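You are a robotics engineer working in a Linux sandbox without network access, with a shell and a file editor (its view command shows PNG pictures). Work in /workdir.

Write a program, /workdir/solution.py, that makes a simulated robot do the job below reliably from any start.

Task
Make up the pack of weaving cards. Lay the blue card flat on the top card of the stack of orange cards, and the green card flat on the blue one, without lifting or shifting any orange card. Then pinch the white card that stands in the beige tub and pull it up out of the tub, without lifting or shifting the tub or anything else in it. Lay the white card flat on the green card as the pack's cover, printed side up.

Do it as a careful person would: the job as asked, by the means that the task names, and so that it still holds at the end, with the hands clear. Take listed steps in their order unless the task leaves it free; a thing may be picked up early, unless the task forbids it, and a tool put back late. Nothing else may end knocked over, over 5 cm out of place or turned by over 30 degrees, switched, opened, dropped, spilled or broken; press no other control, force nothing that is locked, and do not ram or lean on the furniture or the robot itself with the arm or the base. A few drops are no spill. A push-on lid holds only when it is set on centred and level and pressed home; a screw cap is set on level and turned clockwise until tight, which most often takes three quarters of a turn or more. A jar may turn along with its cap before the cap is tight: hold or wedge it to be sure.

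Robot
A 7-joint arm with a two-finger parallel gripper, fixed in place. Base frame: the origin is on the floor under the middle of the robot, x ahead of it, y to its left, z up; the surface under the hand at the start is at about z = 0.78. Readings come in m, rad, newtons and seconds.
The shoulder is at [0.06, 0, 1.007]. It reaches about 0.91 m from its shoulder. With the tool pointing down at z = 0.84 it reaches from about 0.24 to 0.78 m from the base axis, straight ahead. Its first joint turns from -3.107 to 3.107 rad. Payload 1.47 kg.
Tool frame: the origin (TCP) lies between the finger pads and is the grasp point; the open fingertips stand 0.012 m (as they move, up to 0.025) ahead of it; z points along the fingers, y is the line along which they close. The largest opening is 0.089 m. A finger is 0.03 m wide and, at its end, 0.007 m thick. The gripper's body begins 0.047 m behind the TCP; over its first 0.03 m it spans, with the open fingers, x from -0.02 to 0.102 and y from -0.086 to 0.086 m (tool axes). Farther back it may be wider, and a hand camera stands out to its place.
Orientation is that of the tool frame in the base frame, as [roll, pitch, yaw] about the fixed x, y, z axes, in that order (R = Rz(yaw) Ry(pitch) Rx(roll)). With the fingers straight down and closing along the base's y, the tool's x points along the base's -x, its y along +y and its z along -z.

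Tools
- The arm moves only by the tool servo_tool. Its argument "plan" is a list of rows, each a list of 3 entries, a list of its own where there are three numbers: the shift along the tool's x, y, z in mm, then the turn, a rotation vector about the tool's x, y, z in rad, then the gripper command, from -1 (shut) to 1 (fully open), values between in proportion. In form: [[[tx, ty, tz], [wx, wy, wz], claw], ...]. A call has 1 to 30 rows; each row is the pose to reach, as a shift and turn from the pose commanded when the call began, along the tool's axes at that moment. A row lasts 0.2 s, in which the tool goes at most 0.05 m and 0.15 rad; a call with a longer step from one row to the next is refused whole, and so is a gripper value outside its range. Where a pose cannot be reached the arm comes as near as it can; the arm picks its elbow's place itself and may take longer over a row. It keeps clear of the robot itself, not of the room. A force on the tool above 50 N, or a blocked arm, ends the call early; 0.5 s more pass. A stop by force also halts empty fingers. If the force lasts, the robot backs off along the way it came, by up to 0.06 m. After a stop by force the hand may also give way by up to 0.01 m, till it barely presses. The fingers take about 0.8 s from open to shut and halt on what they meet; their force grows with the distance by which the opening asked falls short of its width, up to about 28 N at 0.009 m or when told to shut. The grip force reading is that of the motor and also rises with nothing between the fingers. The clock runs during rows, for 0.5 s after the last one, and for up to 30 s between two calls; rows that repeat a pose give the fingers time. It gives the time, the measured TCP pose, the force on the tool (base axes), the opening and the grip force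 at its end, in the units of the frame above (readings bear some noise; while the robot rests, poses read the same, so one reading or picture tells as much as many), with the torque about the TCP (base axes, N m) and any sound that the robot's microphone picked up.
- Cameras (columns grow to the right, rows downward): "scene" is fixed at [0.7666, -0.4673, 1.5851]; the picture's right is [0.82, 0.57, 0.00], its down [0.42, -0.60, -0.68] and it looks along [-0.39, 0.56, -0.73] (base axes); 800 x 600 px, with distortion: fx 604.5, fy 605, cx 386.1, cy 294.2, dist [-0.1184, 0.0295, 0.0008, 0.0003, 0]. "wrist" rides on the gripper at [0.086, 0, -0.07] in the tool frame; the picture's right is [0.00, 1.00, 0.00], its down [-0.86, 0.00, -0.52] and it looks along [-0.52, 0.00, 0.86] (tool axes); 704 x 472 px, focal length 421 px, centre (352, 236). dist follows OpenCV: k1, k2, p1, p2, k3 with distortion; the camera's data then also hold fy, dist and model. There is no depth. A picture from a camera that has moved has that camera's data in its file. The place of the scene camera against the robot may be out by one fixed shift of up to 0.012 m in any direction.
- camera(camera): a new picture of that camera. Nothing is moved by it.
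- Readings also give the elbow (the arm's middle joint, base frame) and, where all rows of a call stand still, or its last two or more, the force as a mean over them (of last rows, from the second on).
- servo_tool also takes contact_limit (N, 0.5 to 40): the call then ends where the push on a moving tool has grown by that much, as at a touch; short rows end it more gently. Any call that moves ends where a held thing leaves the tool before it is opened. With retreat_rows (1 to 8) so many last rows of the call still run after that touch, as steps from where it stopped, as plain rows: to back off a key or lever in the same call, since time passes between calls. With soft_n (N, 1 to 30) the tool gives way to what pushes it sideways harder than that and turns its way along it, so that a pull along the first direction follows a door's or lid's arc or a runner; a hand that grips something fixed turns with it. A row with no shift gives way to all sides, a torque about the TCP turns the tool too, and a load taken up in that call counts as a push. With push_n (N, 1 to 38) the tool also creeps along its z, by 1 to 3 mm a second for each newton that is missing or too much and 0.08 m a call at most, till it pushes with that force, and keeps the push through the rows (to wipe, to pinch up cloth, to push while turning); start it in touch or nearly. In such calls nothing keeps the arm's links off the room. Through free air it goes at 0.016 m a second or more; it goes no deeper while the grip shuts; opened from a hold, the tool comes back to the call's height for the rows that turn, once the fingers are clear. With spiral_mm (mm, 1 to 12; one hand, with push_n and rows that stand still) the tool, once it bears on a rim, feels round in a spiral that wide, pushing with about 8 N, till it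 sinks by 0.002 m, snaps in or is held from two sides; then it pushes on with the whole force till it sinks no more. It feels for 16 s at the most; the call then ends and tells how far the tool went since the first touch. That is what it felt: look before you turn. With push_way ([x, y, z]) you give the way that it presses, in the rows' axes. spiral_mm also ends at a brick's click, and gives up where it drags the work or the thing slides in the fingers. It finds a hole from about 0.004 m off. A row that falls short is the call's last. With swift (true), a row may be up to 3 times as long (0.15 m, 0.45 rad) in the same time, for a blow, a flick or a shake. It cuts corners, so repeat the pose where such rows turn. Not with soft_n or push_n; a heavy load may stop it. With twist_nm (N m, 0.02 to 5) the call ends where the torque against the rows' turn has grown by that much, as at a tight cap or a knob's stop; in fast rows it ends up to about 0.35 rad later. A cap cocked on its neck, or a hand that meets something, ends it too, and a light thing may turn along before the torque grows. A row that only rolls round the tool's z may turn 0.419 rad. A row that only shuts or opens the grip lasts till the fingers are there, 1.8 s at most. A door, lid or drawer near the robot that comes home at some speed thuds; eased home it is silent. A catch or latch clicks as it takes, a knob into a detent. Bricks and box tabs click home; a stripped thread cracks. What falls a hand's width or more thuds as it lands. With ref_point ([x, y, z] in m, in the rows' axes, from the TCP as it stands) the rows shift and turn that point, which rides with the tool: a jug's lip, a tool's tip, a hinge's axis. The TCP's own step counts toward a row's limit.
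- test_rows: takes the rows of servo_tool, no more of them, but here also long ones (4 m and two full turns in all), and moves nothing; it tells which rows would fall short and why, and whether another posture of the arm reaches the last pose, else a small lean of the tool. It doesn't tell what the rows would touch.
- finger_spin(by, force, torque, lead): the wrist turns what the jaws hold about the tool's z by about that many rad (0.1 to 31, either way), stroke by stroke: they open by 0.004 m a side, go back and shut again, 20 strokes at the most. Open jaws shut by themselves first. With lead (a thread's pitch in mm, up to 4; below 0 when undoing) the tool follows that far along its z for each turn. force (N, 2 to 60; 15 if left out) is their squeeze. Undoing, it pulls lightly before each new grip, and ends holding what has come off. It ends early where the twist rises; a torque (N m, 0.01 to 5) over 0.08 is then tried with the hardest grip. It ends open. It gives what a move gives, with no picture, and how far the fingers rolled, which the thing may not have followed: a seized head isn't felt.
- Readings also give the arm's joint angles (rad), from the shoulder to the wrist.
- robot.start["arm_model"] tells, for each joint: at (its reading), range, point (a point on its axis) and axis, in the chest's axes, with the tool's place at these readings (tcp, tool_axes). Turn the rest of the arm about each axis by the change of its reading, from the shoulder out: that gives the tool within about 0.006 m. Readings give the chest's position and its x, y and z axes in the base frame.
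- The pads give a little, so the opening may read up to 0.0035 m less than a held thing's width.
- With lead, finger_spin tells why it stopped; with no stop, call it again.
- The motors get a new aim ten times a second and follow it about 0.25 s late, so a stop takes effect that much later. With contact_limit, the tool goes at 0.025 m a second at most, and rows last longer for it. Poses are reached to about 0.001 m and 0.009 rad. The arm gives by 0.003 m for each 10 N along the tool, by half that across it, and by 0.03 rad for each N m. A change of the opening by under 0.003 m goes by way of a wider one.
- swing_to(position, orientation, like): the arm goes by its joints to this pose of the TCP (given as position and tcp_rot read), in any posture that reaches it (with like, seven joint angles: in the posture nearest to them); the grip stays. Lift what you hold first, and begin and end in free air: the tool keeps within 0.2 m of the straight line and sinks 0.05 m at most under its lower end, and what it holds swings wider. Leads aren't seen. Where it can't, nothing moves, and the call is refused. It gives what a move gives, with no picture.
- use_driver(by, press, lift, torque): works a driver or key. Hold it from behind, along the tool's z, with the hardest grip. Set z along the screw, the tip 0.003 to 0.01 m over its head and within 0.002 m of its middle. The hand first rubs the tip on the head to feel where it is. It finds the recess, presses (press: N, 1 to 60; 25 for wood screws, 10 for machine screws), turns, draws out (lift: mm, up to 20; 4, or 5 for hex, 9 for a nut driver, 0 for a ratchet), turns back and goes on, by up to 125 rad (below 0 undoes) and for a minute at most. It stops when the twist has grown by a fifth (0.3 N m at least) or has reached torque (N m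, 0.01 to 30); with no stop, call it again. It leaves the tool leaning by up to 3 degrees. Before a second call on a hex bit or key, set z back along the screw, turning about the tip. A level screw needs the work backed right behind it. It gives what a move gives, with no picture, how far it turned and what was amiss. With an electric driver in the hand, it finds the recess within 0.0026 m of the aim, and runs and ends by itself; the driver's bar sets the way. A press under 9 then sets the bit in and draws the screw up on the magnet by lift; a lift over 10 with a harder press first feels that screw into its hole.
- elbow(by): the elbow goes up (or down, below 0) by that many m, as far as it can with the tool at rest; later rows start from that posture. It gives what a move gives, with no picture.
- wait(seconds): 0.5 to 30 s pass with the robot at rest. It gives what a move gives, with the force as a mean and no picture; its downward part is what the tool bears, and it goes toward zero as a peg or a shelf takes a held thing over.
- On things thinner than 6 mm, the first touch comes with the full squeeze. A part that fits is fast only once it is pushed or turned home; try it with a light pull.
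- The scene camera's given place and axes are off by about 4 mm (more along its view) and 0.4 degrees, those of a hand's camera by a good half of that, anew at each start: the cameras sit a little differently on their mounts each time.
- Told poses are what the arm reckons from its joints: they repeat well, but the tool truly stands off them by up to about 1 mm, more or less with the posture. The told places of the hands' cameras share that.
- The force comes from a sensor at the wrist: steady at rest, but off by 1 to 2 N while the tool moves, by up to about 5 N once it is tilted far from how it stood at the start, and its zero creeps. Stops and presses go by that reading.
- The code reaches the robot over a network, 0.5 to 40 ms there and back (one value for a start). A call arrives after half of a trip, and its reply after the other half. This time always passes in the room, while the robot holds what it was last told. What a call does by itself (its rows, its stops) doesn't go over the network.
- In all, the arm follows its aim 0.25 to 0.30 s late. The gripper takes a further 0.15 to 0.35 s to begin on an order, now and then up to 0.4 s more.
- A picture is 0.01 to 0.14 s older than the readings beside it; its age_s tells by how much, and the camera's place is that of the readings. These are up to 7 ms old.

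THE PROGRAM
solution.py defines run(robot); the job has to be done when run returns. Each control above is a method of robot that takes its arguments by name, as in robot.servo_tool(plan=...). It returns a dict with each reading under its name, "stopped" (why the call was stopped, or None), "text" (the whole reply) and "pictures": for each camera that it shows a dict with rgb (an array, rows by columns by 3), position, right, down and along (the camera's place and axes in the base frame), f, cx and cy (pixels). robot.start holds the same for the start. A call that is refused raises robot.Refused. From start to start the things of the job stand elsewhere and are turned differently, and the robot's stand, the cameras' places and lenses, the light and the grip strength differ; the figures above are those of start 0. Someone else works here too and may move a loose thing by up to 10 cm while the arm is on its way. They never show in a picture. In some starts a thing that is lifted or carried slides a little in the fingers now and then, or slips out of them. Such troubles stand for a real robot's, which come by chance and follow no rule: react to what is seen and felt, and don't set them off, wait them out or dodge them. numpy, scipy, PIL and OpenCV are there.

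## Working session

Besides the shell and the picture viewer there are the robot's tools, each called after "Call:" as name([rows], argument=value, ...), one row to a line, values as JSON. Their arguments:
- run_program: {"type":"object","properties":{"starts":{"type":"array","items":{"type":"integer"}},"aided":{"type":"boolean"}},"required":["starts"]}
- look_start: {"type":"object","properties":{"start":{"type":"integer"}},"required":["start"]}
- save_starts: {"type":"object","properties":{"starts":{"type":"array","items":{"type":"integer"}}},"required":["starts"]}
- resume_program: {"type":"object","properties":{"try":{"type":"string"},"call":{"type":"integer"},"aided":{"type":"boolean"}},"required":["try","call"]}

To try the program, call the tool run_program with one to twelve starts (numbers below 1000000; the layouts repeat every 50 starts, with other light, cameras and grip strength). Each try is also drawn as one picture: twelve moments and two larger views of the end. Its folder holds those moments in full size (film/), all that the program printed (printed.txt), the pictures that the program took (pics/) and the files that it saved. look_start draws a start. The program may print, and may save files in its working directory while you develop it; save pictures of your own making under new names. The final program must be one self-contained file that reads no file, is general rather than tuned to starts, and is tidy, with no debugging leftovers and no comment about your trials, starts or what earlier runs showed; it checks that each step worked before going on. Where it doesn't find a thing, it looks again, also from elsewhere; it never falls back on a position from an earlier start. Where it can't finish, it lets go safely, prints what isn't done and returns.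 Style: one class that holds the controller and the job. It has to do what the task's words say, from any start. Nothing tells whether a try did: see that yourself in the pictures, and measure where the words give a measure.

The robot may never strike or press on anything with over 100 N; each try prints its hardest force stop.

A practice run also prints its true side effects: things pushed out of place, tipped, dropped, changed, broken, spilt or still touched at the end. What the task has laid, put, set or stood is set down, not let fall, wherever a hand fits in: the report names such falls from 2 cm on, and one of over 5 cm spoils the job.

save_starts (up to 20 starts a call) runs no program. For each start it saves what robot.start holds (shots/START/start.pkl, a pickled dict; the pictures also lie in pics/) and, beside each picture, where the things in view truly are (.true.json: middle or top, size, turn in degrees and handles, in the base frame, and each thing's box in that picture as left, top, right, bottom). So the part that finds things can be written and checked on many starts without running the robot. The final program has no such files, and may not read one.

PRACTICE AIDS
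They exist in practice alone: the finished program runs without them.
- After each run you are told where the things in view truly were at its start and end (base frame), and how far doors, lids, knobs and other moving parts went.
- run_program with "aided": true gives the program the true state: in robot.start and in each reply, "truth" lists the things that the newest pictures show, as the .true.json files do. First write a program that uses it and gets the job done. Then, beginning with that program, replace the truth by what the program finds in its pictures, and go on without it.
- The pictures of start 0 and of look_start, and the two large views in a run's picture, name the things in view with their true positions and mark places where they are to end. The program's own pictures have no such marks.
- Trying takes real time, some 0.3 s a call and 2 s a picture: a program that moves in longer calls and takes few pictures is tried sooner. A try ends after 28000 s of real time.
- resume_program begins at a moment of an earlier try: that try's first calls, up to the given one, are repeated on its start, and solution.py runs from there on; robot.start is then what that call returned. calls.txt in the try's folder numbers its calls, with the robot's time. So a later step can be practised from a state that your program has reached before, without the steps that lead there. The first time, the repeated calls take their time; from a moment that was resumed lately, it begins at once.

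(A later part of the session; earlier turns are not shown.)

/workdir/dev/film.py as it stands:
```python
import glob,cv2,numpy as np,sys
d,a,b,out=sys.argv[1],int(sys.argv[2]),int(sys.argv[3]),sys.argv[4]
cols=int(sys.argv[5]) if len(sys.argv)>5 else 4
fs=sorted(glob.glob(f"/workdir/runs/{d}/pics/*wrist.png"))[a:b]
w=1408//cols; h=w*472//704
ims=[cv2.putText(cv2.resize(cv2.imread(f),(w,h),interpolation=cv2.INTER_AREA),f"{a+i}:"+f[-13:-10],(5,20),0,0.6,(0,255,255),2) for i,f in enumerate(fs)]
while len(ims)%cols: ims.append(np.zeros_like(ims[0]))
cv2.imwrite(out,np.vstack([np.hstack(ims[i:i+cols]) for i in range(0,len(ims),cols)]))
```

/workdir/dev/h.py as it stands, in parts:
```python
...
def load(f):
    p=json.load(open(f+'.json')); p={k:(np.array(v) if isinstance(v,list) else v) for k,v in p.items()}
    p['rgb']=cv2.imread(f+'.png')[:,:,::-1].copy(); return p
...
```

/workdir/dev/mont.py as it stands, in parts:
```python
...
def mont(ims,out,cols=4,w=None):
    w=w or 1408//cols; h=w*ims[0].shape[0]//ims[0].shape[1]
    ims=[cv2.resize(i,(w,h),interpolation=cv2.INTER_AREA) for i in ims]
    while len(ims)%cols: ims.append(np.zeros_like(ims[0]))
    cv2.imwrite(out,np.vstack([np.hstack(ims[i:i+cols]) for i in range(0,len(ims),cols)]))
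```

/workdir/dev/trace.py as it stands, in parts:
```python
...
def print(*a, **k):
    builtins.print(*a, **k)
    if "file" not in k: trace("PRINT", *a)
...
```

View /workdir/runs/078_start90/film.png

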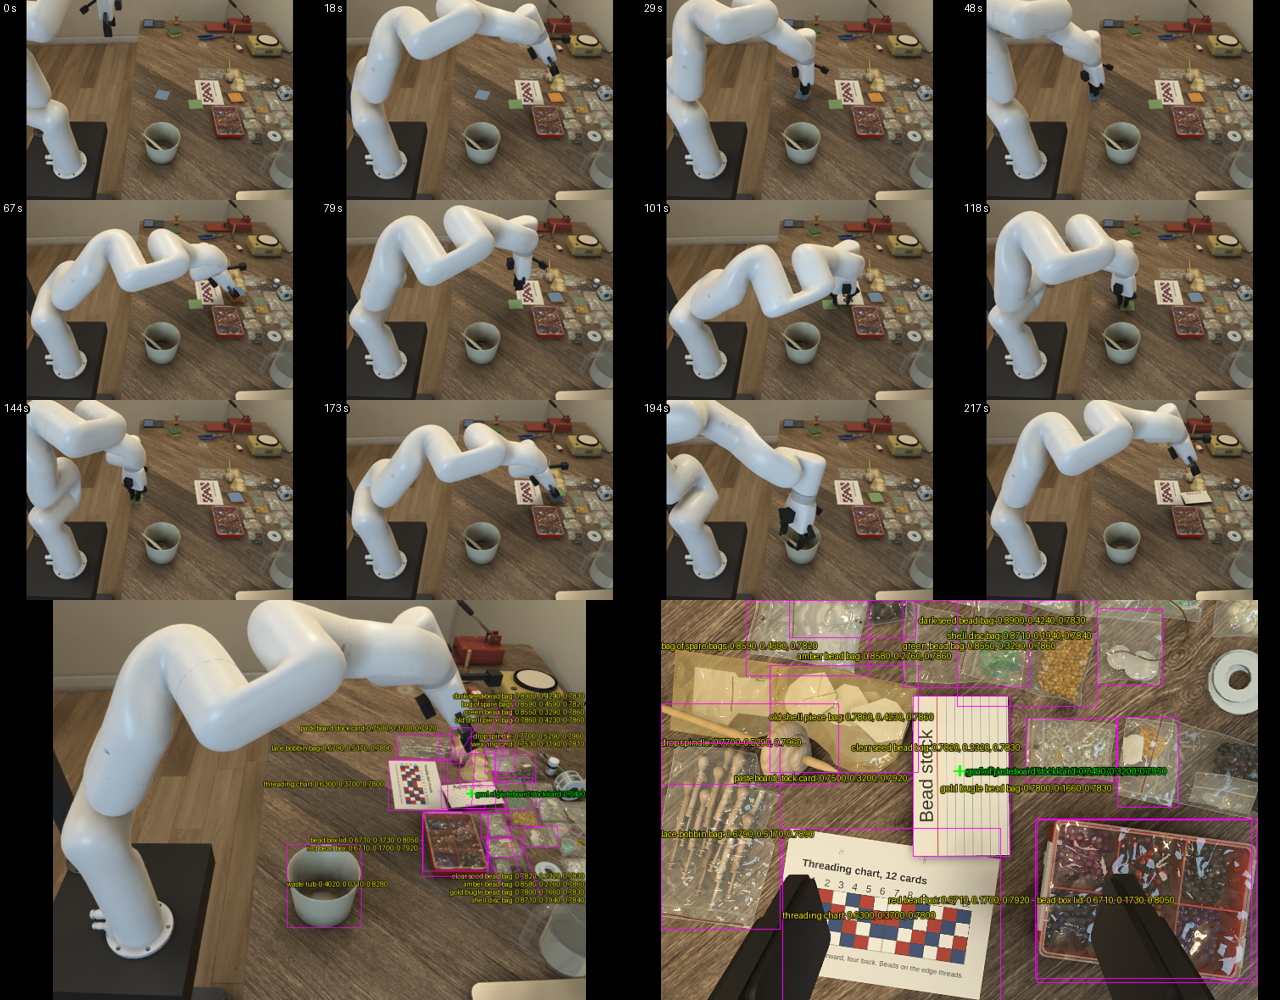

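Call:
run_program(starts=[140,141,142,143,144,145,146,147,148,149,250,284])

```text
start 140: the program ran to its end; ended at 267 s after 193 calls; force stops 0; side effects: none; picture: runs/079_start140/film.png
truly, at the start (base frame, m): blue card blank middle [0.413, 0.349, 0.78], turned -19.0 degrees; weaving card middle [0.749, 0.321, 0.789], turned -83.0 degrees; green card blank middle [0.559, 0.286, 0.781], turned -88.0 degrees; pasteboard stock card middle [0.381, 0.014, 0.845], turned 39.0 degrees; waste tub middle [0.402, 0.031, 0.828], turned -51.0 degrees
truly, at the end (base frame, m): pasteboard stock card middle [0.749, 0.321, 0.792], turned 7.0 degrees; waste tub middle [0.402, 0.031, 0.828], turned -51.0 degrees; threading chart middle [0.63, 0.37, 0.78], its own corners [[0.575, 0.46, 0.78], [0.568, 0.284, 0.78], [0.686, 0.279, 0.78], [0.693, 0.455, 0.78]], 100% lying open; bead box lid middle [0.671, 0.173, 0.805], turned to -0.0 degrees (shut 0.0, open 170.0); clear seed bead bag middle [0.782, 0.232, 0.783], turned -90.0 degrees; drop spindle middle [0.77, 0.529, 0.796], turned -13.0 degrees; red bead box middle [0.671, 0.17, 0.792], turned -91.0 degrees; old shell piece bag middle [0.786, 0.423, 0.786], turned -90.0 degrees; green bead bag middle [0.855, 0.329, 0.786], turned -90.0 degrees; amber bead bag middle [0.858, 0.276, 0.786], turned -90.0 degrees; gold bugle bead bag middle [0.78, 0.166, 0.783], turned -90.0 degrees; lace bobbin bag middle [0.679, 0.517, 0.789], turned -90.0 degrees; shell disc bag middle [0.871, 0.194, 0.784], turned -90.0 degrees; bag of spare bags middle [0.859, 0.459, 0.782], turned -90.0 degrees; dark seed bead bag middle [0.89, 0.424, 0.783], turned -90.0 degrees; old card packet middle [0.794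, 0.516, 0.782], turned -90.0 degrees
truly, parts that move: bead scale tare button slides from 0 (shut) to 2 (open) mm: -0 at the start, -0 to -0 on the way, -0 at the end; bead box lid turns from 0 (shut) to 170 (open) degrees: -0 at the start, -0 to -0 on the way, -0 at the end
The pack is made up: blue, green and the white cover.

start 141: the program ran to its end; ended at 265 s after 194 calls; force stops 0; side effects: none; picture: runs/079_start141/film.png
truly, at the start (base frame, m): blue card blank middle [0.472, 0.157, 0.78], turned 153.0 degrees; weaving card middle [0.749, 0.271, 0.789], turned -83.0 degrees; green card blank middle [0.31, 0.26, 0.78], turned -63.0 degrees; pasteboard stock card middle [0.473, -0.057, 0.845], turned -139.0 degrees; waste tub middle [0.453, -0.074, 0.828], turned 131.0 degrees; brass bead bangle middle [0.453, -0.074, 0.787], turned 131.0 degrees; bead box lid middle [0.671, 0.123, 0.805], turned to -0.0 degrees (shut 0.0, open 170.0); red bead box middle [0.671, 0.12, 0.792], turned -91.0 degrees
truly, at the end (base frame, m): pasteboard stock card middle [0.748, 0.271, 0.792], turned 7.0 degrees; waste tub middle [0.453, -0.074, 0.828], turned 131.0 degrees; threading chart middle [0.633, 0.32, 0.78], its own corners [[0.577, 0.41, 0.78], [0.571, 0.234, 0.78], [0.689, 0.23, 0.78], [0.695, 0.406, 0.78]], 100% lying open; bead box lid middle [0.671, 0.123, 0.805], turned to -0.0 degrees (shut 0.0, open 170.0); clear seed bead bag middle [0.782, 0.182, 0.783], turned -90.0 degrees; red bead box middle [0.671, 0.12, 0.792], turned -91.0 degrees; drop spindle middle [0.77, 0.479, 0.796], turned -13.0 degrees; old shell piece bag middle [0.786, 0.373, 0.786], turned -90.0 degrees; green bead bag middle [0.855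, 0.279, 0.786], turned -90.0 degrees; amber bead bag middle [0.858, 0.226, 0.786], turned -90.0 degrees; gold bugle bead bag middle [0.78, 0.116, 0.783], turned -90.0 degrees; lace bobbin bag middle [0.679, 0.467, 0.789], turned -90.0 degrees; shell disc bag middle [0.871, 0.144, 0.784], turned -90.0 degrees; bag of spare bags middle [0.859, 0.409, 0.782], turned -90.0 degrees; dark seed bead bag middle [0.89, 0.374, 0.783], turned -90.0 degrees; old card packet middle [0.794, 0.466, 0.782], turned -90.0 degrees
truly, parts that move: bead box lid turns from 0 (shut) to 170 (open) degrees: -0 at the start, -0 to -0 on the way, -0 at the end; bead scale tare button slides from 0 (shut) to 2 (open) mm: -0 at the start, -0 to -0 on the way, -0 at the end
The blue card: the card has left the fingers.
The pack is made up: blue, green and the white cover.

start 142: the program ran to its end; ended at 202 s after 143 calls; force stops 0; side effects: none; picture: runs/079_start142/film.png
truly, at the start (base frame, m): blue card blank middle [0.447, 0.176, 0.78], turned 145.0 degrees; weaving card middle [0.699, 0.271, 0.789], turned -83.0 degrees; green card blank middle [0.313, 0.428, 0.78], turned -152.0 degrees; pasteboard stock card middle [0.436, -0.098, 0.845], turned 23.0 degrees; waste tub middle [0.461, -0.088, 0.828], turned -67.0 degrees; bead box lid middle [0.621, 0.123, 0.805], turned to -0.0 degrees (shut 0.0, open 170.0); brass bead bangle middle [0.461, -0.088, 0.787], turned -67.0 degrees; red bead box middle [0.621, 0.12, 0.792], turned -91.0 degrees; threading chart middle [0.583, 0.32, 0.78], its own corners [[0.527, 0.41, 0.78], [0.521, 0.234, 0.78], [0.639, 0.23, 0.78], [0.645, 0.406, 0.78]], 100% lying open; weaving card middle [0.699, 0.272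, 0.788], turned -83.0 degrees; weaving card middle [0.7, 0.271, 0.787], turned -84.0 degrees; weaving card middle [0.7, 0.27, 0.785], turned -84.0 degrees; weaving card middle [0.701, 0.27, 0.784], turned -83.0 degrees; weaving card middle [0.702, 0.27, 0.783], turned -80.0 degrees; weaving card middle [0.702, 0.269, 0.782], turned -81.0 degrees
truly, at the end (base frame, m): pasteboard stock card middle [0.7, 0.271, 0.792], turned 7.0 degrees; waste tub middle [0.461, -0.088, 0.828], turned -67.0 degrees; threading chart middle [0.583, 0.32, 0.78], its own corners [[0.527, 0.41, 0.78], [0.521, 0.234, 0.78], [0.639, 0.23, 0.78], [0.645, 0.406, 0.78]], 100% lying open; bead box lid middle [0.621, 0.123, 0.805], turned to -0.0 degrees (shut 0.0, open 170.0); clear seed bead bag middle [0.732, 0.182, 0.783], turned -90.0 degrees; drop spindle middle [0.72, 0.479, 0.796], turned -13.0 degrees; red bead box middle [0.621, 0.12, 0.792], turned -91.0 degrees; old shell piece bag middle [0.736, 0.373, 0.786], turned -90.0 degrees; green bead bag middle [0.805, 0.279, 0.786], turned -90.0 degrees; amber bead bag middle [0.808, 0.226, 0.786], turned -90.0 degrees; gold bugle bead bag middle [0.73, 0.116, 0.783], turned -90.0 degrees; lace bobbin bag middle [0.629, 0.467, 0.789], turned -90.0 degrees; shell disc bag middle [0.821, 0.144, 0.784], turned -90.0 degrees; bag of spare bags middle [0.809, 0.409, 0.782], turned -90.0 degrees; old card packet middle [0.744, 0.466, 0.782], turned -90.0 degrees; dark seed bead bag middle [0.84, 0.374, 0.783], turned -90.0 degrees
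truly, parts that move: bead box lid turns from 0 (shut) to 170 (open) degrees: -0 at the start, -0 to -0 on the way, -0 at the end; bead scale tare button slides from 0 (shut) to 2 (open) mm: -0 at the start, -0 to -0 on the way, -0 at the end
The pack is made up: blue, green and the white cover.

start 143: the program ran to its end; ended at 191 s after 134 calls; force stops 0; side effects: none; picture: runs/079_start143/film.png
truly, at the start (base frame, m): blue card blank middle [0.372, 0.253, 0.78], turned 67.0 degrees; weaving card middle [0.799, 0.271, 0.789], turned -83.0 degrees; green card blank middle [0.467, 0.224, 0.78], turned -6.0 degrees; pasteboard stock card middle [0.595, -0.009, 0.845], turned -163.0 degrees; waste tub middle [0.57, -0.017, 0.828], turned 107.0 degrees; threading chart middle [0.683, 0.32, 0.78], its own corners [[0.627, 0.41, 0.78], [0.621, 0.235, 0.78], [0.739, 0.23, 0.78], [0.745, 0.406, 0.78]], 100% lying open; lace bobbin bag middle [0.729, 0.467, 0.789], turned -90.0 degrees; bead box lid middle [0.721, 0.123, 0.805], turned to -0.0 degrees (shut 0.0, open 170.0)
truly, at the end (base frame, m): pasteboard stock card middle [0.798, 0.271, 0.792], turned 7.0 degrees; waste tub middle [0.57, -0.017, 0.828], turned 107.0 degrees; weaving card middle [0.803, 0.269, 0.781], turned -77.0 degrees; threading chart middle [0.683, 0.32, 0.78], its own corners [[0.627, 0.41, 0.78], [0.621, 0.235, 0.78], [0.739, 0.23, 0.78], [0.745, 0.406, 0.78]], 100% lying open; bead box lid middle [0.721, 0.123, 0.805], turned to -0.0 degrees (shut 0.0, open 170.0); clear seed bead bag middle [0.832, 0.182, 0.783], turned -90.0 degrees; drop spindle middle [0.82, 0.479, 0.796], turned -13.0 degrees; old shell piece bag middle [0.836, 0.373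, 0.786], turned -90.0 degrees; red bead box middle [0.721, 0.12, 0.792], turned -91.0 degrees; green bead bag middle [0.905, 0.279, 0.786], turned -90.0 degrees; amber bead bag middle [0.907, 0.226, 0.786], turned -90.0 degrees; gold bugle bead bag middle [0.83, 0.116, 0.783], turned -90.0 degrees; lace bobbin bag middle [0.729, 0.467, 0.789], turned -90.0 degrees; shell disc bag middle [0.921, 0.144, 0.784], turned -90.0 degrees; bag of spare bags middle [0.909, 0.409, 0.782], turned -90.0 degrees; old card packet middle [0.844, 0.466, 0.782], turned -90.0 degrees
truly, parts that move: bead box lid turns from 0 (shut) to 170 (open) degrees: -0 at the start, -0 to -0 on the way, -0 at the end
The pack is made up: blue, green and the white cover.

start 144: the program ran to its end; ended at 211 s after 144 calls; force stops 0; side effects: none; picture: runs/079_start144/film.png
truly, at the start (base frame, m): blue card blank middle [0.457, 0.504, 0.78], turned 27.0 degrees; weaving card middle [0.699, 0.271, 0.789], turned -83.0 degrees; green card blank middle [0.318, 0.353, 0.78], turned 84.0 degrees; pasteboard stock card middle [0.493, -0.188, 0.845], turned 124.0 degrees; waste tub middle [0.478, -0.166, 0.828], turned 34.0 degrees; brass bead bangle middle [0.478, -0.166, 0.787], turned 34.0 degrees; bead scale tare button middle [0.604, -0.325, 0.799], slid to -0.0 (shut 0.0, open 0.002); bead dish middle [0.45, -0.42, 0.796], turned -90.0 degrees; bead scale middle [0.69, -0.27, 0.789], turned -90.0 degrees; measuring jug middle [0.76, -0.128, 0.852], turned 180.0 degrees; blue bead jar lid middle [0.3, -0.46, 0.837], turned -90.0 degrees; bead box lid middle [0.621, 0.123, 0.805], turned to -0.0 degrees (shut 0.0, open 170.0); blue bead jar middle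 [0.3, -0.46, 0.81], turned -90.0 degrees; red bead box middle [0.621, 0.12, 0.792], turned -91.0 degrees; resin pendant mould middle [0.59, -0.46, 0.785], turned -82.0 degrees; black bead bag middle [0.73, 0.065, 0.786], turned -90.0 degrees
truly, at the end (base frame, m): pasteboard stock card middle [0.699, 0.27, 0.792], turned 7.0 degrees; waste tub middle [0.478, -0.166, 0.828], turned 34.0 degrees; threading chart middle [0.583, 0.32, 0.78], its own corners [[0.527, 0.41, 0.78], [0.521, 0.234, 0.78], [0.639, 0.23, 0.78], [0.645, 0.406, 0.78]], 100% lying open; bead box lid middle [0.621, 0.123, 0.805], turned to -0.0 degrees (shut 0.0, open 170.0); clear seed bead bag middle [0.732, 0.182, 0.783], turned -90.0 degrees; drop spindle middle [0.72, 0.479, 0.796], turned -13.0 degrees; red bead box middle [0.621, 0.12, 0.792], turned -91.0 degrees; old shell piece bag middle [0.736, 0.373, 0.786], turned -90.0 degrees; green bead bag middle [0.805, 0.279, 0.786], turned -90.0 degrees; amber bead bag middle [0.808, 0.226, 0.786], turned -90.0 degrees; gold bugle bead bag middle [0.73, 0.116, 0.783], turned -90.0 degrees; lace bobbin bag middle [0.629, 0.467, 0.789], turned -90.0 degrees; shell disc bag middle [0.821, 0.144, 0.784], turned -90.0 degrees; bag of spare bags middle [0.809, 0.409, 0.782], turned -90.0 degrees; dark seed bead bag middle [0.84, 0.374, 0.783], turned -90.0 degrees; old card packet middle [0.744, 0.466, 0.782], turned -90.0 degrees
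truly, parts that move: bead scale tare button slides from 0 (shut) to 2 (open) mm: -0 at the start, -0 to -0 on the way, -0 at the end; bead box lid turns from 0 (shut) to 170 (open) degrees: -0 at the start, -0 to -0 on the way, -0 at the end
The pack is made up: blue, green and the white cover.

start 145: the program ran to its end; ended at 286 s after 198 calls; force stops 0; side effects: none; picture: runs/079_start145/film.png
truly, at the start (base frame, m): blue card blank middle [0.343, 0.589, 0.78], turned 91.0 degrees; weaving card middle [0.749, 0.321, 0.789], turned -83.0 degrees; green card blank middle [0.558, 0.251, 0.78], turned 161.0 degrees; pasteboard stock card middle [0.507, -0.163, 0.845], turned 111.0 degrees; waste tub middle [0.498, -0.138, 0.828], turned 21.0 degrees; brass bead bangle middle [0.498, -0.138, 0.787], turned 21.0 degrees; blue bead jar lid middle [0.35, -0.41, 0.837], turned -90.0 degrees; bead dish middle [0.5, -0.37, 0.796], turned -90.0 degrees; bead scale tare button middle [0.654, -0.275, 0.799], slid to -0.0 (shut 0.0, open 0.002); blue bead jar middle [0.35, -0.41, 0.81], turned -90.0 degrees; bead scale middle [0.74, -0.22, 0.789], turned -90.0 degrees; resin pendant mould middle [0.64, -0.41, 0.785], turned -82.0 degrees; red bead jar lid middle [0.37, -0.53, 0.837], turned -90.0 degrees; measuring jug middle [0.81, -0.078, 0.852], turned -180.0 degrees
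truly, at the end (base frame, m): pasteboard stock card middle [0.75, 0.322, 0.792], turned 6.0 degrees; waste tub middle [0.498, -0.138, 0.828], turned 21.0 degrees; threading chart middle [0.633, 0.37, 0.78], its own corners [[0.577, 0.46, 0.78], [0.571, 0.285, 0.78], [0.689, 0.28, 0.78], [0.695, 0.456, 0.78]], 100% lying open; bead box lid middle [0.671, 0.173, 0.805], turned to -0.0 degrees (shut 0.0, open 170.0); clear seed bead bag middle [0.782, 0.232, 0.783], turned -90.0 degrees; drop spindle middle [0.77, 0.529, 0.796], turned -13.0 degrees; red bead box middle [0.671, 0.17, 0.792], turned -91.0 degrees; old shell piece bag middle [0.786, 0.423, 0.786], turned -90.0 degrees; green bead bag middle [0.855, 0.329, 0.786], turned -90.0 degrees; amber bead bag middle [0.857, 0.276, 0.786], turned -90.0 degrees; gold bugle bead bag middle [0.78, 0.166, 0.783], turned -90.0 degrees; lace bobbin bag middle [0.679, 0.517, 0.789], turned -90.0 degrees; shell disc bag middle [0.871, 0.194, 0.784], turned -90.0 degrees; bag of spare bags middle [0.859, 0.459, 0.782], turned -90.0 degrees; dark seed bead bag middle [0.89, 0.424, 0.783], turned -90.0 degrees; old card packet middle [0.794, 0.516, 0.782], turned -90.0 degrees
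truly, parts that move: bead scale tare button slides from 0 (shut) to 2 (open) mm: -0 at the start, -0 to -0 on the way, -0 at the end; bead box lid turns from 0 (shut) to 170 (open) degrees: -0 at the start, -0 to -0 on the way, -0 at the end
The blue card: the card has left the fingers.
The pack is made up: blue, green and the white cover.

start 146: the program ran to its end; ended at 206 s after 149 calls; force stops 0; side effects: none; picture: runs/079_start146/film.png
truly, at the start (base frame, m): blue card blank middle [0.404, 0.554, 0.78], turned -33.0 degrees; weaving card middle [0.749, 0.271, 0.789], turned -83.0 degrees; green card blank middle [0.511, 0.366, 0.78], turned 22.0 degrees; pasteboard stock card middle [0.327, -0.084, 0.845], turned 62.0 degrees; waste tub middle [0.34, -0.06, 0.828], turned -28.0 degrees; brass bead bangle middle [0.34, -0.06, 0.787], turned -28.0 degrees; bead box lid middle [0.671, 0.123, 0.805], turned to -0.0 degrees (shut 0.0, open 170.0); red bead box middle [0.671, 0.12, 0.792], turned -91.0 degrees
truly, at the end (base frame, m): pasteboard stock card middle [0.749, 0.271, 0.792], turned 6.0 degrees; waste tub middle [0.34, -0.06, 0.828], turned -28.0 degrees; threading chart middle [0.633, 0.32, 0.78], its own corners [[0.577, 0.41, 0.78], [0.571, 0.234, 0.78], [0.689, 0.23, 0.78], [0.695, 0.406, 0.78]], 100% lying open; bead box lid middle [0.671, 0.123, 0.805], turned to -0.0 degrees (shut 0.0, open 170.0); clear seed bead bag middle [0.782, 0.182, 0.783], turned -90.0 degrees; drop spindle middle [0.77, 0.479, 0.796], turned -13.0 degrees; old shell piece bag middle [0.786, 0.373, 0.786], turned -90.0 degrees; red bead box middle [0.671, 0.12, 0.792], turned -91.0 degrees; green bead bag middle [0.855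, 0.279, 0.786], turned -90.0 degrees; amber bead bag middle [0.858, 0.226, 0.786], turned -90.0 degrees; gold bugle bead bag middle [0.78, 0.116, 0.783], turned -90.0 degrees; lace bobbin bag middle [0.679, 0.467, 0.789], turned -90.0 degrees; shell disc bag middle [0.871, 0.144, 0.784], turned -90.0 degrees; bag of spare bags middle [0.859, 0.409, 0.782], turned -90.0 degrees; dark seed bead bag middle [0.89, 0.374, 0.783], turned -90.0 degrees; old card packet middle [0.794, 0.466, 0.782], turned -90.0 degrees
truly, parts that move: bead box lid turns from 0 (shut) to 170 (open) degrees: -0 at the start, -0 to -0 on the way, -0 at the end
The pack is made up: blue, green and the white cover.

start 147: the program ran to its end; ended at 195 s after 142 calls; force stops 0; side effects: none; picture: runs/079_start147/film.png
truly, at the start (base frame, m): blue card blank middle [0.369, 0.352, 0.78], turned -149.0 degrees; weaving card middle [0.749, 0.271, 0.789], turned -83.0 degrees; green card blank middle [0.398, 0.176, 0.78], turned 67.0 degrees; pasteboard stock card middle [0.48, 0.009, 0.845], turned 10.0 degrees; waste tub middle [0.506, 0.014, 0.828], turned -80.0 degrees; brass bead bangle middle [0.506, 0.014, 0.787], turned -80.0 degrees; bead box lid middle [0.671, 0.123, 0.805], turned to -0.0 degrees (shut 0.0, open 170.0); red bead box middle [0.671, 0.12, 0.792], turned -91.0 degrees; threading chart middle [0.633, 0.32, 0.78], its own corners [[0.577, 0.41, 0.78], [0.571, 0.234, 0.78], [0.689, 0.23, 0.78], [0.695, 0.406, 0.78]], 100% lying open
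truly, at the end (base frame, m): pasteboard stock card middle [0.749, 0.271, 0.792], turned 7.0 degrees; waste tub middle [0.506, 0.014, 0.828], turned -80.0 degrees; weaving card middle [0.753, 0.269, 0.781], turned -77.0 degrees; weaving card middle [0.753, 0.269, 0.78], turned -73.0 degrees; threading chart middle [0.633, 0.32, 0.78], its own corners [[0.577, 0.41, 0.78], [0.571, 0.234, 0.78], [0.689, 0.23, 0.78], [0.695, 0.406, 0.78]], 100% lying open; bead box lid middle [0.671, 0.123, 0.805], turned to -0.0 degrees (shut 0.0, open 170.0); clear seed bead bag middle [0.782, 0.182, 0.783], turned -90.0 degrees; red bead box middle [0.671, 0.12, 0.792], turned -91.0 degrees; drop spindle middle [0.77, 0.479, 0.796], turned -13.0 degrees; old shell piece bag middle [0.786, 0.373, 0.786], turned -90.0 degrees; green bead bag middle [0.855, 0.279, 0.786], turned -90.0 degrees; amber bead bag middle [0.858, 0.226, 0.786], turned -90.0 degrees; gold bugle bead bag middle [0.78, 0.116, 0.783], turned -90.0 degrees; lace bobbin bag middle [0.679, 0.467, 0.789], turned -90.0 degrees; shell disc bag middle [0.871, 0.144, 0.784], turned -90.0 degrees; bag of spare bags middle [0.859, 0.409, 0.782], turned -90.0 degrees
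truly, parts that move: bead box lid turns from 0 (shut) to 170 (open) degrees: -0 at the start, -0 to -0 on the way, -0 at the end
The pack is made up: blue, green and the white cover.

start 148: the program ran to its end; ended at 251 s after 183 calls; force stops 0; side effects: none; picture: runs/079_start148/film.png
truly, at the start (base frame, m): blue card blank middle [0.395, 0.353, 0.78], turned -108.0 degrees; weaving card middle [0.749, 0.271, 0.789], turned -83.0 degrees; green card blank middle [0.337, 0.155, 0.78], turned -4.0 degrees; pasteboard stock card middle [0.575, -0.07, 0.845], turned -173.0 degrees; waste tub middle [0.549, -0.073, 0.828], turned 97.0 degrees; threading chart middle [0.633, 0.32, 0.78], its own corners [[0.577, 0.41, 0.78], [0.571, 0.235, 0.78], [0.689, 0.23, 0.78], [0.695, 0.406, 0.78]], 100% lying open
truly, at the end (base frame, m): pasteboard stock card middle [0.749, 0.27, 0.792], turned 7.0 degrees; waste tub middle [0.549, -0.073, 0.828], turned 97.0 degrees; weaving card middle [0.753, 0.269, 0.781], turned -77.0 degrees; threading chart middle [0.633, 0.32, 0.78], its own corners [[0.577, 0.41, 0.78], [0.571, 0.235, 0.78], [0.689, 0.23, 0.78], [0.695, 0.406, 0.78]], 100% lying open; bead box lid middle [0.671, 0.123, 0.805], turned to -0.0 degrees (shut 0.0, open 170.0); clear seed bead bag middle [0.782, 0.182, 0.783], turned -90.0 degrees; drop spindle middle [0.77, 0.479, 0.796], turned -13.0 degrees; old shell piece bag middle [0.786, 0.373, 0.786], turned -90.0 degrees; red bead box middle [0.671, 0.12, 0.792], turned -91.0 degrees; green bead bag middle [0.855, 0.279, 0.786], turned -90.0 degrees; amber bead bag middle [0.857, 0.226, 0.786], turned -90.0 degrees; gold bugle bead bag middle [0.78, 0.116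, 0.783], turned -90.0 degrees; lace bobbin bag middle [0.679, 0.467, 0.789], turned -90.0 degrees; shell disc bag middle [0.871, 0.144, 0.784], turned -90.0 degrees; bag of spare bags middle [0.859, 0.409, 0.782], turned -90.0 degrees; dark seed bead bag middle [0.89, 0.374, 0.783], turned -90.0 degrees
truly, parts that move: bead box lid turns from 0 (shut) to 170 (open) degrees: -0 at the start, -0 to -0 on the way, -0 at the end; bead scale tare button slides from 0 (shut) to 2 (open) mm: -0 at the start, -0 to -0 on the way, -0 at the end
The blue card: the card has left the fingers.
The pack is made up: blue, green and the white cover.

start 149: the program ran to its end; ended at 243 s after 170 calls; force stops 0; side effects: none; picture: runs/079_start149/film.png
truly, at the start (base frame, m): blue card blank middle [0.318, 0.518, 0.78], turned -45.0 degrees; weaving card middle [0.699, 0.271, 0.789], turned -83.0 degrees; green card blank middle [0.285, 0.086, 0.78], turned 175.0 degrees; pasteboard stock card middle [0.343, -0.018, 0.845], turned -95.0 degrees; waste tub middle [0.341, -0.044, 0.828], turned 175.0 degrees; threading chart middle [0.583, 0.32, 0.78], its own corners [[0.527, 0.41, 0.78], [0.521, 0.234, 0.78], [0.639, 0.23, 0.78], [0.645, 0.406, 0.78]], 100% lying open
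truly, at the end (base frame, m): pasteboard stock card middle [0.699, 0.272, 0.792], turned 7.0 degrees; waste tub middle [0.341, -0.044, 0.828], turned 175.0 degrees; threading chart middle [0.583, 0.32, 0.78], its own corners [[0.527, 0.41, 0.78], [0.521, 0.234, 0.78], [0.639, 0.23, 0.78], [0.645, 0.406, 0.78]], 100% lying open; bead box lid middle [0.621, 0.123, 0.805], turned to -0.0 degrees (shut 0.0, open 170.0); clear seed bead bag middle [0.732, 0.182, 0.783], turned -90.0 degrees; drop spindle middle [0.72, 0.479, 0.796], turned -13.0 degrees; old shell piece bag middle [0.736, 0.373, 0.786], turned -90.0 degrees; red bead box middle [0.621, 0.12, 0.792], turned -91.0 degrees; green bead bag middle [0.805, 0.279, 0.786], turned -90.0 degrees; amber bead bag middle [0.808, 0.226, 0.786], turned -90.0 degrees; gold bugle bead bag middle [0.73, 0.116, 0.783], turned -90.0 degrees; lace bobbin bag middle [0.629, 0.467, 0.789], turned -90.0 degrees; shell disc bag middle [0.821, 0.144, 0.784], turned -90.0 degrees; bag of spare bags middle [0.809, 0.409, 0.782], turned -90.0 degrees; old card packet middle [0.744, 0.466, 0.782], turned -90.0 degrees; dark seed bead bag middle [0.84, 0.374, 0.783], turned -90.0 degrees
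truly, parts that move: bead scale tare button slides from 0 (shut) to 2 (open) mm: -0 at the start, -0 to -0 on the way, -0 at the end; bead box lid turns from 0 (shut) to 170 (open) degrees: -0 at the start, -0 to -0 on the way, -0 at the end
The pack is made up: blue, green and the white cover.

start 250: the program ran to its end; ended at 300 s after 202 calls; force stops 0; side effects: none; picture: runs/079_start250/film.png
truly, at the start (base frame, m): blue card blank middle [0.542, 0.303, 0.781], turned 158.0 degrees; weaving card middle [0.749, 0.221, 0.789], turned -83.0 degrees; green card blank middle [0.546, 0.132, 0.78], turned 41.0 degrees; pasteboard stock card middle [0.397, -0.17, 0.845], turned 85.0 degrees; waste tub middle [0.399, -0.143, 0.828], turned -5.0 degrees; brass bead bangle middle [0.399, -0.143, 0.787], turned -5.0 degrees; bead dish middle [0.5, -0.47, 0.796], turned -90.0 degrees; bead scale tare button middle [0.654, -0.375, 0.799], slid to -0.0 (shut 0.0, open 0.002); blue bead jar lid middle [0.35, -0.51, 0.837], turned -90.0 degrees; blue bead jar middle [0.35, -0.51, 0.81], turned -90.0 degrees; bead scale middle [0.74, -0.32, 0.789], turned -90.0 degrees; resin pendant mould middle [0.64, -0.51, 0.785], turned -82.0 degrees; red bead jar lid middle [0.37, -0.63, 0.837], turned -90.0 degrees; measuring jug middle [0.81, -0.178, 0.852], turned 180.0 degrees; red bead jar middle [0.37, -0.63, 0.81], turned -90.0 degrees; rose bead packet middle [0.54, -0.65, 0.785], turned -95.0 degrees
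truly, at the end (base frame, m): pasteboard stock card middle [0.749, 0.221, 0.792], turned 7.0 degrees; waste tub middle [0.399, -0.143, 0.828], turned -5.0 degrees; threading chart middle [0.634, 0.269, 0.78], its own corners [[0.576, 0.358, 0.78], [0.573, 0.182, 0.78], [0.691, 0.181, 0.78], [0.694, 0.357, 0.78]], 100% lying open; bead box lid middle [0.671, 0.073, 0.805], turned to -0.0 degrees (shut 0.0, open 170.0); clear seed bead bag middle [0.782, 0.132, 0.783], turned -90.0 degrees; drop spindle middle [0.77, 0.429, 0.796], turned -13.0 degrees; old shell piece bag middle [0.786, 0.323, 0.786], turned -90.0 degrees; red bead box middle [0.671, 0.07, 0.792], turned -91.0 degrees; green bead bag middle [0.855, 0.229, 0.786], turned -90.0 degrees; amber bead bag middle [0.858, 0.176, 0.786], turned -90.0 degrees; gold bugle bead bag middle [0.78, 0.066, 0.783], turned -90.0 degrees; lace bobbin bag middle [0.679, 0.417, 0.789], turned -90.0 degrees; shell disc bag middle [0.871, 0.094, 0.784], turned -90.0 degrees; bag of spare bags middle [0.859, 0.359, 0.782], turned -90.0 degrees; dark seed bead bag middle [0.89, 0.324, 0.783], turned -90.0 degrees; old card packet middle [0.794, 0.416, 0.782], turned -90.0 degrees
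truly, parts that move: bead scale tare button slides from 0 (shut) to 2 (open) mm: -0 at the start, -0 to -0 on the way, -0 at the end; bead box lid turns from 0 (shut) to 170 (open) degrees: -0 at the start, -0 to -0 on the way, -0 at the end
The pack is made up: blue, green and the white cover.

start 284: the program ran to its end; ended at 229 s after 153 calls; force stops 0; side effects: none; picture: runs/079_start284/film.png
truly, at the start (base frame, m): blue card blank middle [0.366, 0.399, 0.78], turned 125.0 degrees; weaving card middle [0.699, 0.321, 0.789], turned -83.0 degrees; green card blank middle [0.497, 0.382, 0.781], turned 36.0 degrees; pasteboard stock card middle [0.349, 0.094, 0.845], turned 146.0 degrees; waste tub middle [0.327, 0.109, 0.828], turned 55.0 degrees
truly, at the end (base frame, m): pasteboard stock card middle [0.7, 0.321, 0.792], turned 7.0 degrees; waste tub middle [0.327, 0.109, 0.828], turned 55.0 degrees; threading chart middle [0.581, 0.369, 0.78], its own corners [[0.527, 0.46, 0.78], [0.517, 0.284, 0.78], [0.634, 0.277, 0.78], [0.645, 0.453, 0.78]], 100% lying open; bead box lid middle [0.621, 0.173, 0.805], turned to -0.0 degrees (shut 0.0, open 170.0); clear seed bead bag middle [0.732, 0.232, 0.783], turned -90.0 degrees; drop spindle middle [0.72, 0.529, 0.796], turned -13.0 degrees; red bead box middle [0.621, 0.17, 0.792], turned -91.0 degrees; old shell piece bag middle [0.736, 0.423, 0.786], turned -90.0 degrees; green bead bag middle [0.805, 0.329, 0.786], turned -90.0 degrees; amber bead bag middle [0.808, 0.276, 0.786], turned -90.0 degrees; gold bugle bead bag middle [0.73, 0.166, 0.783], turned -90.0 degrees; lace bobbin bag middle [0.629, 0.517, 0.789], turned -90.0 degrees; shell disc bag middle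 [0.821, 0.194, 0.784], turned -90.0 degrees; bag of spare bags middle [0.809, 0.459, 0.782], turned -90.0 degrees; dark seed bead bag middle [0.84, 0.424, 0.783], turned -90.0 degrees; old card packet middle [0.744, 0.516, 0.782], turned -90.0 degrees
truly, parts that move: bead scale tare button slides from 0 (shut) to 2 (open) mm: -0 at the start, -0 to -0 on the way, -0 at the end; bead box lid turns from 0 (shut) to 170 (open) degrees: -0 at the start, -0 to -0 on the way, -0 at the end
The pack is made up: blue, green and the white cover.
```

```bash
cd /workdir; ls runs/079_start140 runs/079_start140/film; ls runs/079_start140/pics | wc -l; cat dev/last.sh; cat dev/mont.py | head -30; for s in 140 141 145 148 250; do echo == $s; cat runs/079_start$s/printed.txt; done; tail -30 runs/079_start140/calls.txt
```

```text
runs/079_start140:
calls.txt
film
film.png
pics
printed.txt
solution.py

runs/079_start140/film:
00_0s.png
01_16s.png
02_34s.png
03_55s.png
04_74s.png
05_93s.png
06_119s.png
07_144s.png
08_171s.png
09_201s.png
10_236s.png
11_267s.png
102
cd /workdir; r=$(ls -t runs | head -1); n=$(ls runs/$r/pics | grep -c wrist.png); python3 dev/film.py $r $((n-${1:-6}-${3:-0})) $((n-${3:-0})) /tmp/f.png ${2:-3}; echo $r
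import cv2,numpy as np
def mont(ims,out,cols=4,w=None):
    w=w or 1408//cols; h=w*ims[0].shape[0]//ims[0].shape[1]
    ims=[cv2.resize(i,(w,h),interpolation=cv2.INTER_AREA) for i in ims]
    while len(ims)%cols: ims.append(np.zeros_like(ims[0]))
    cv2.imwrite(out,np.vstack([np.hstack(ims[i:i+cols]) for i in range(0,len(ims),cols)]))
== 140
The pack is made up: blue, green and the white cover.
== 141
The blue card: the card has left the fingers.
The pack is made up: blue, green and the white cover.
== 145
The blue card: the card has left the fingers.
The pack is made up: blue, green and the white cover.
== 148
The blue card: the card has left the fingers.
The pack is made up: blue, green and the white cover.
== 250
The pack is made up: blue, green and the white cover.
164 226.4 s camera
165 228.2 s servo_tool
166 230.1 s swing_to
167 231.1 s servo_tool
168 231.1 s camera
169 233.0 s servo_tool
170 234.6 s swing_to
171 236.0 s servo_tool
172 236.8 s servo_tool
173 236.8 s camera
174 238.1 s servo_tool
175 240.0 s servo_tool
176 241.6 s servo_tool
177 243.2 s servo_tool
178 245.1 s servo_tool
179 245.2 s camera
180 246.6 s servo_tool
181 248.9 s swing_to
182 249.0 s camera
183 254.0 s servo_tool
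184 254.1 s camera
185 255.4 s servo_tool
186 255.4 s camera
187 256.8 s servo_tool
188 258.4 s servo_tool
189 259.8 s servo_tool
190 261.3 s servo_tool
191 262.1 s servo_tool
192 262.1 s camera
193 266.9 s servo_tool
```

```bash
cd /workdir; python3 - <<'E'
import sys,glob,cv2; sys.path.insert(0,'dev')
from mont import mont
ims=[]
for s in [140,141,142,143,144,145,146,147,148,149,250,284]:
    f=sorted(glob.glob(f'runs/079_start{s}/pics/*wrist.png'))[-1]
    im=cv2.imread(f); cv2.putText(im,str(s),(10,40),0,1.4,(0,0,255),3); ims.append(im)
mont(ims,'/tmp/ends.png',4)
E
```

```text
(no output)
```

View /tmp/ends.png

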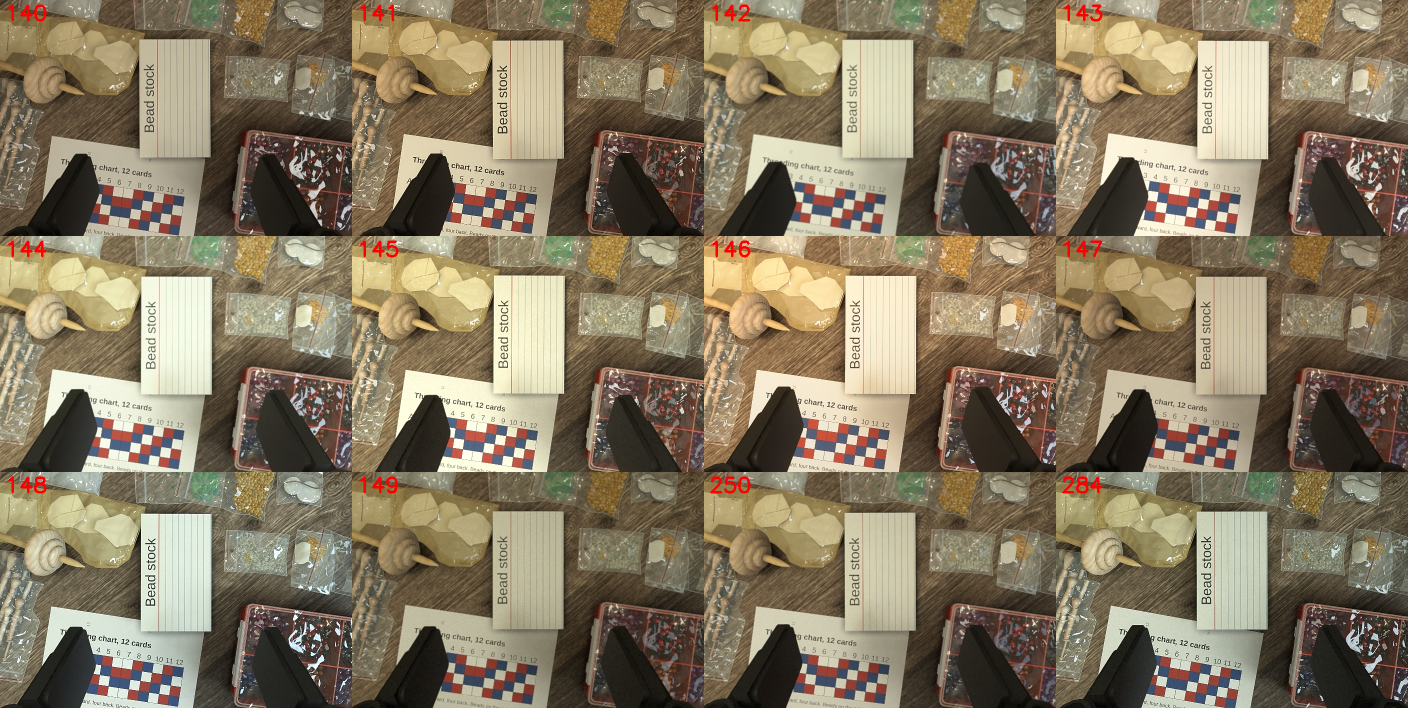

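```bash
cd /workdir; cat > dev/laid.py <<'E'
# montage of the close looks at the pack (orange, blue, green) for some runs
import sys,glob,cv2,json,numpy as np; sys.path.insert(0,'/workdir/dev')
from mont import mont
ims=[]
for run in sys.argv[1:]:
    fs=sorted(glob.glob(f'/workdir/runs/{run}/pics/*wrist.png'))
    P=[np.array(json.load(open(f[:-4]+'.json'))['position']) for f in fs]
    last=P[-1]
    sel=[f for f,p in zip(fs,P) if np.linalg.norm(p[:2]-last[:2])<0.03 and abs(p[2]-(last[2]-0.06))<0.01]
    sel=[sel[0]]+sel[-2:]
    for f in sel:
        im=cv2.imread(f)[60:330,190:510].copy(); cv2.putText(im,run.split('start')[1],(5,25),0,0.9,(0,0,255),2); ims.append(im)
mont(ims,'/tmp/laid.png',9)
E
python3 dev/laid.py $(for s in 140 141 142 143 144 145 146 147 148 149 250 284; do echo 079_start$s; done)
```

```text
(no output)
```

View /tmp/laid.png

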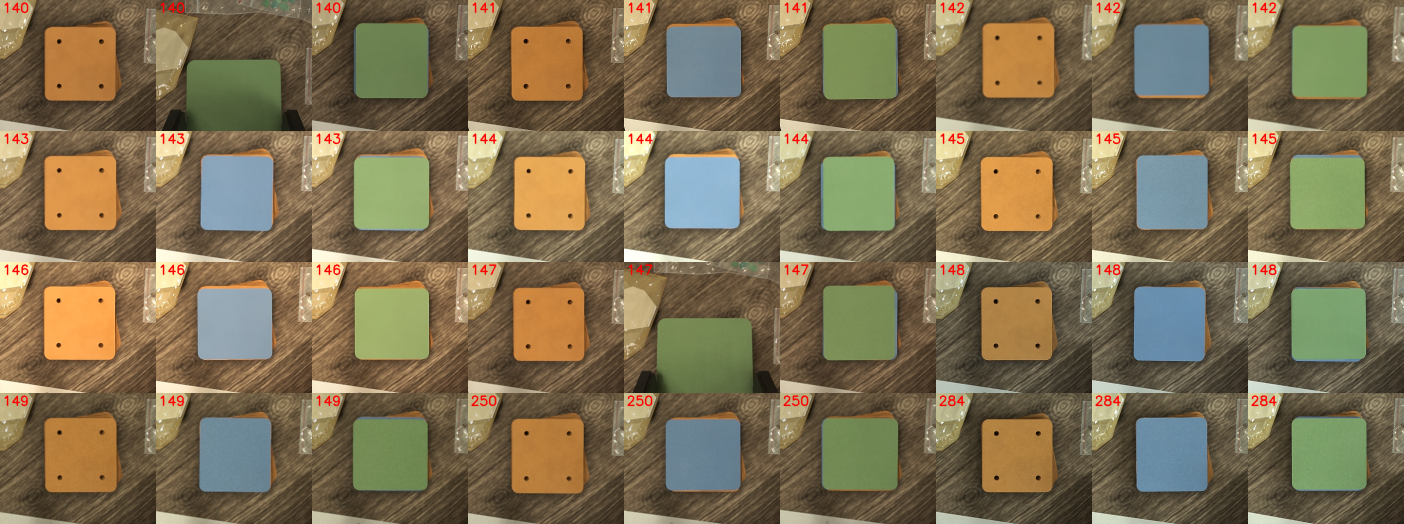

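```bash
cd /workdir; cat dev/film.py; for s in 141 145 148; do grep -n -v "servo_tool$\|camera$\|swing_to$" runs/079_start$s/calls.txt | head; done; python3 - <<'E'
import sys,glob,cv2; sys.path.insert(0,'dev')
from mont import mont
for s in (141,145,148):
    fs=sorted(glob.glob(f'runs/079_start{s}/pics/*wrist.png'))
    print(s,len(fs),[f.split('/')[-1][:3] for f in fs[:30]])
E
```

```text
import glob,cv2,numpy as np,sys
d,a,b,out=sys.argv[1],int(sys.argv[2]),int(sys.argv[3]),sys.argv[4]
cols=int(sys.argv[5]) if len(sys.argv)>5 else 4
fs=sorted(glob.glob(f"/workdir/runs/{d}/pics/*wrist.png"))[a:b]
w=1408//cols; h=w*472//704
ims=[cv2.putText(cv2.resize(cv2.imread(f),(w,h),interpolation=cv2.INTER_AREA),f"{a+i}:"+f[-13:-10],(5,20),0,0.6,(0,255,255),2) for i,f in enumerate(fs)]
while len(ims)%cols: ims.append(np.zeros_like(ims[0]))
cv2.imwrite(out,np.vstack([np.hstack(ims[i:i+cols]) for i in range(0,len(ims),cols)]))
141 49 ['000', '004', '007', '011', '014', '018', '021', '025', '029', '034', '038', '043', '048', '053', '058', '063', '068', '073', '078', '082', '088', '096', '105', '110', '115', '120', '124', '130', '137', '139']
145 50 ['000', '004', '007', '011', '014', '018', '023', '028', '033', '038', '043', '049', '056', '066', '071', '076', '081', '086', '091', '096', '102', '109', '111', '114', '120', '124', '127', '131', '135', '140']
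148 46 ['000', '003', '007', '010', '014', '018', '023', '028', '033', '038', '043', '049', '056', '066', '070', '074', '079', '084', '089', '093', '099', '106', '109', '111', '118', '123', '127', '132', '137', '142']
```

```bash
cd /workdir; python3 - <<'E'
import sys,glob,cv2; sys.path.insert(0,'dev')
from mont import mont
ims=[]
for s,a in ((141,19),(145,10),(148,10)):
    fs=sorted(glob.glob(f'runs/079_start{s}/pics/*wrist.png'))[a:a+5]
    for f in fs:
        im=cv2.imread(f); cv2.putText(im,f"{s}:"+f.split('/')[-1][:3],(10,40),0,1.4,(0,0,255),3); ims.append(im)
mont(ims,'/tmp/sl.png',5)
E
python3 dev/film.py 079_start140 14 42 /tmp/f.png 7
```

```text
(no output)
```

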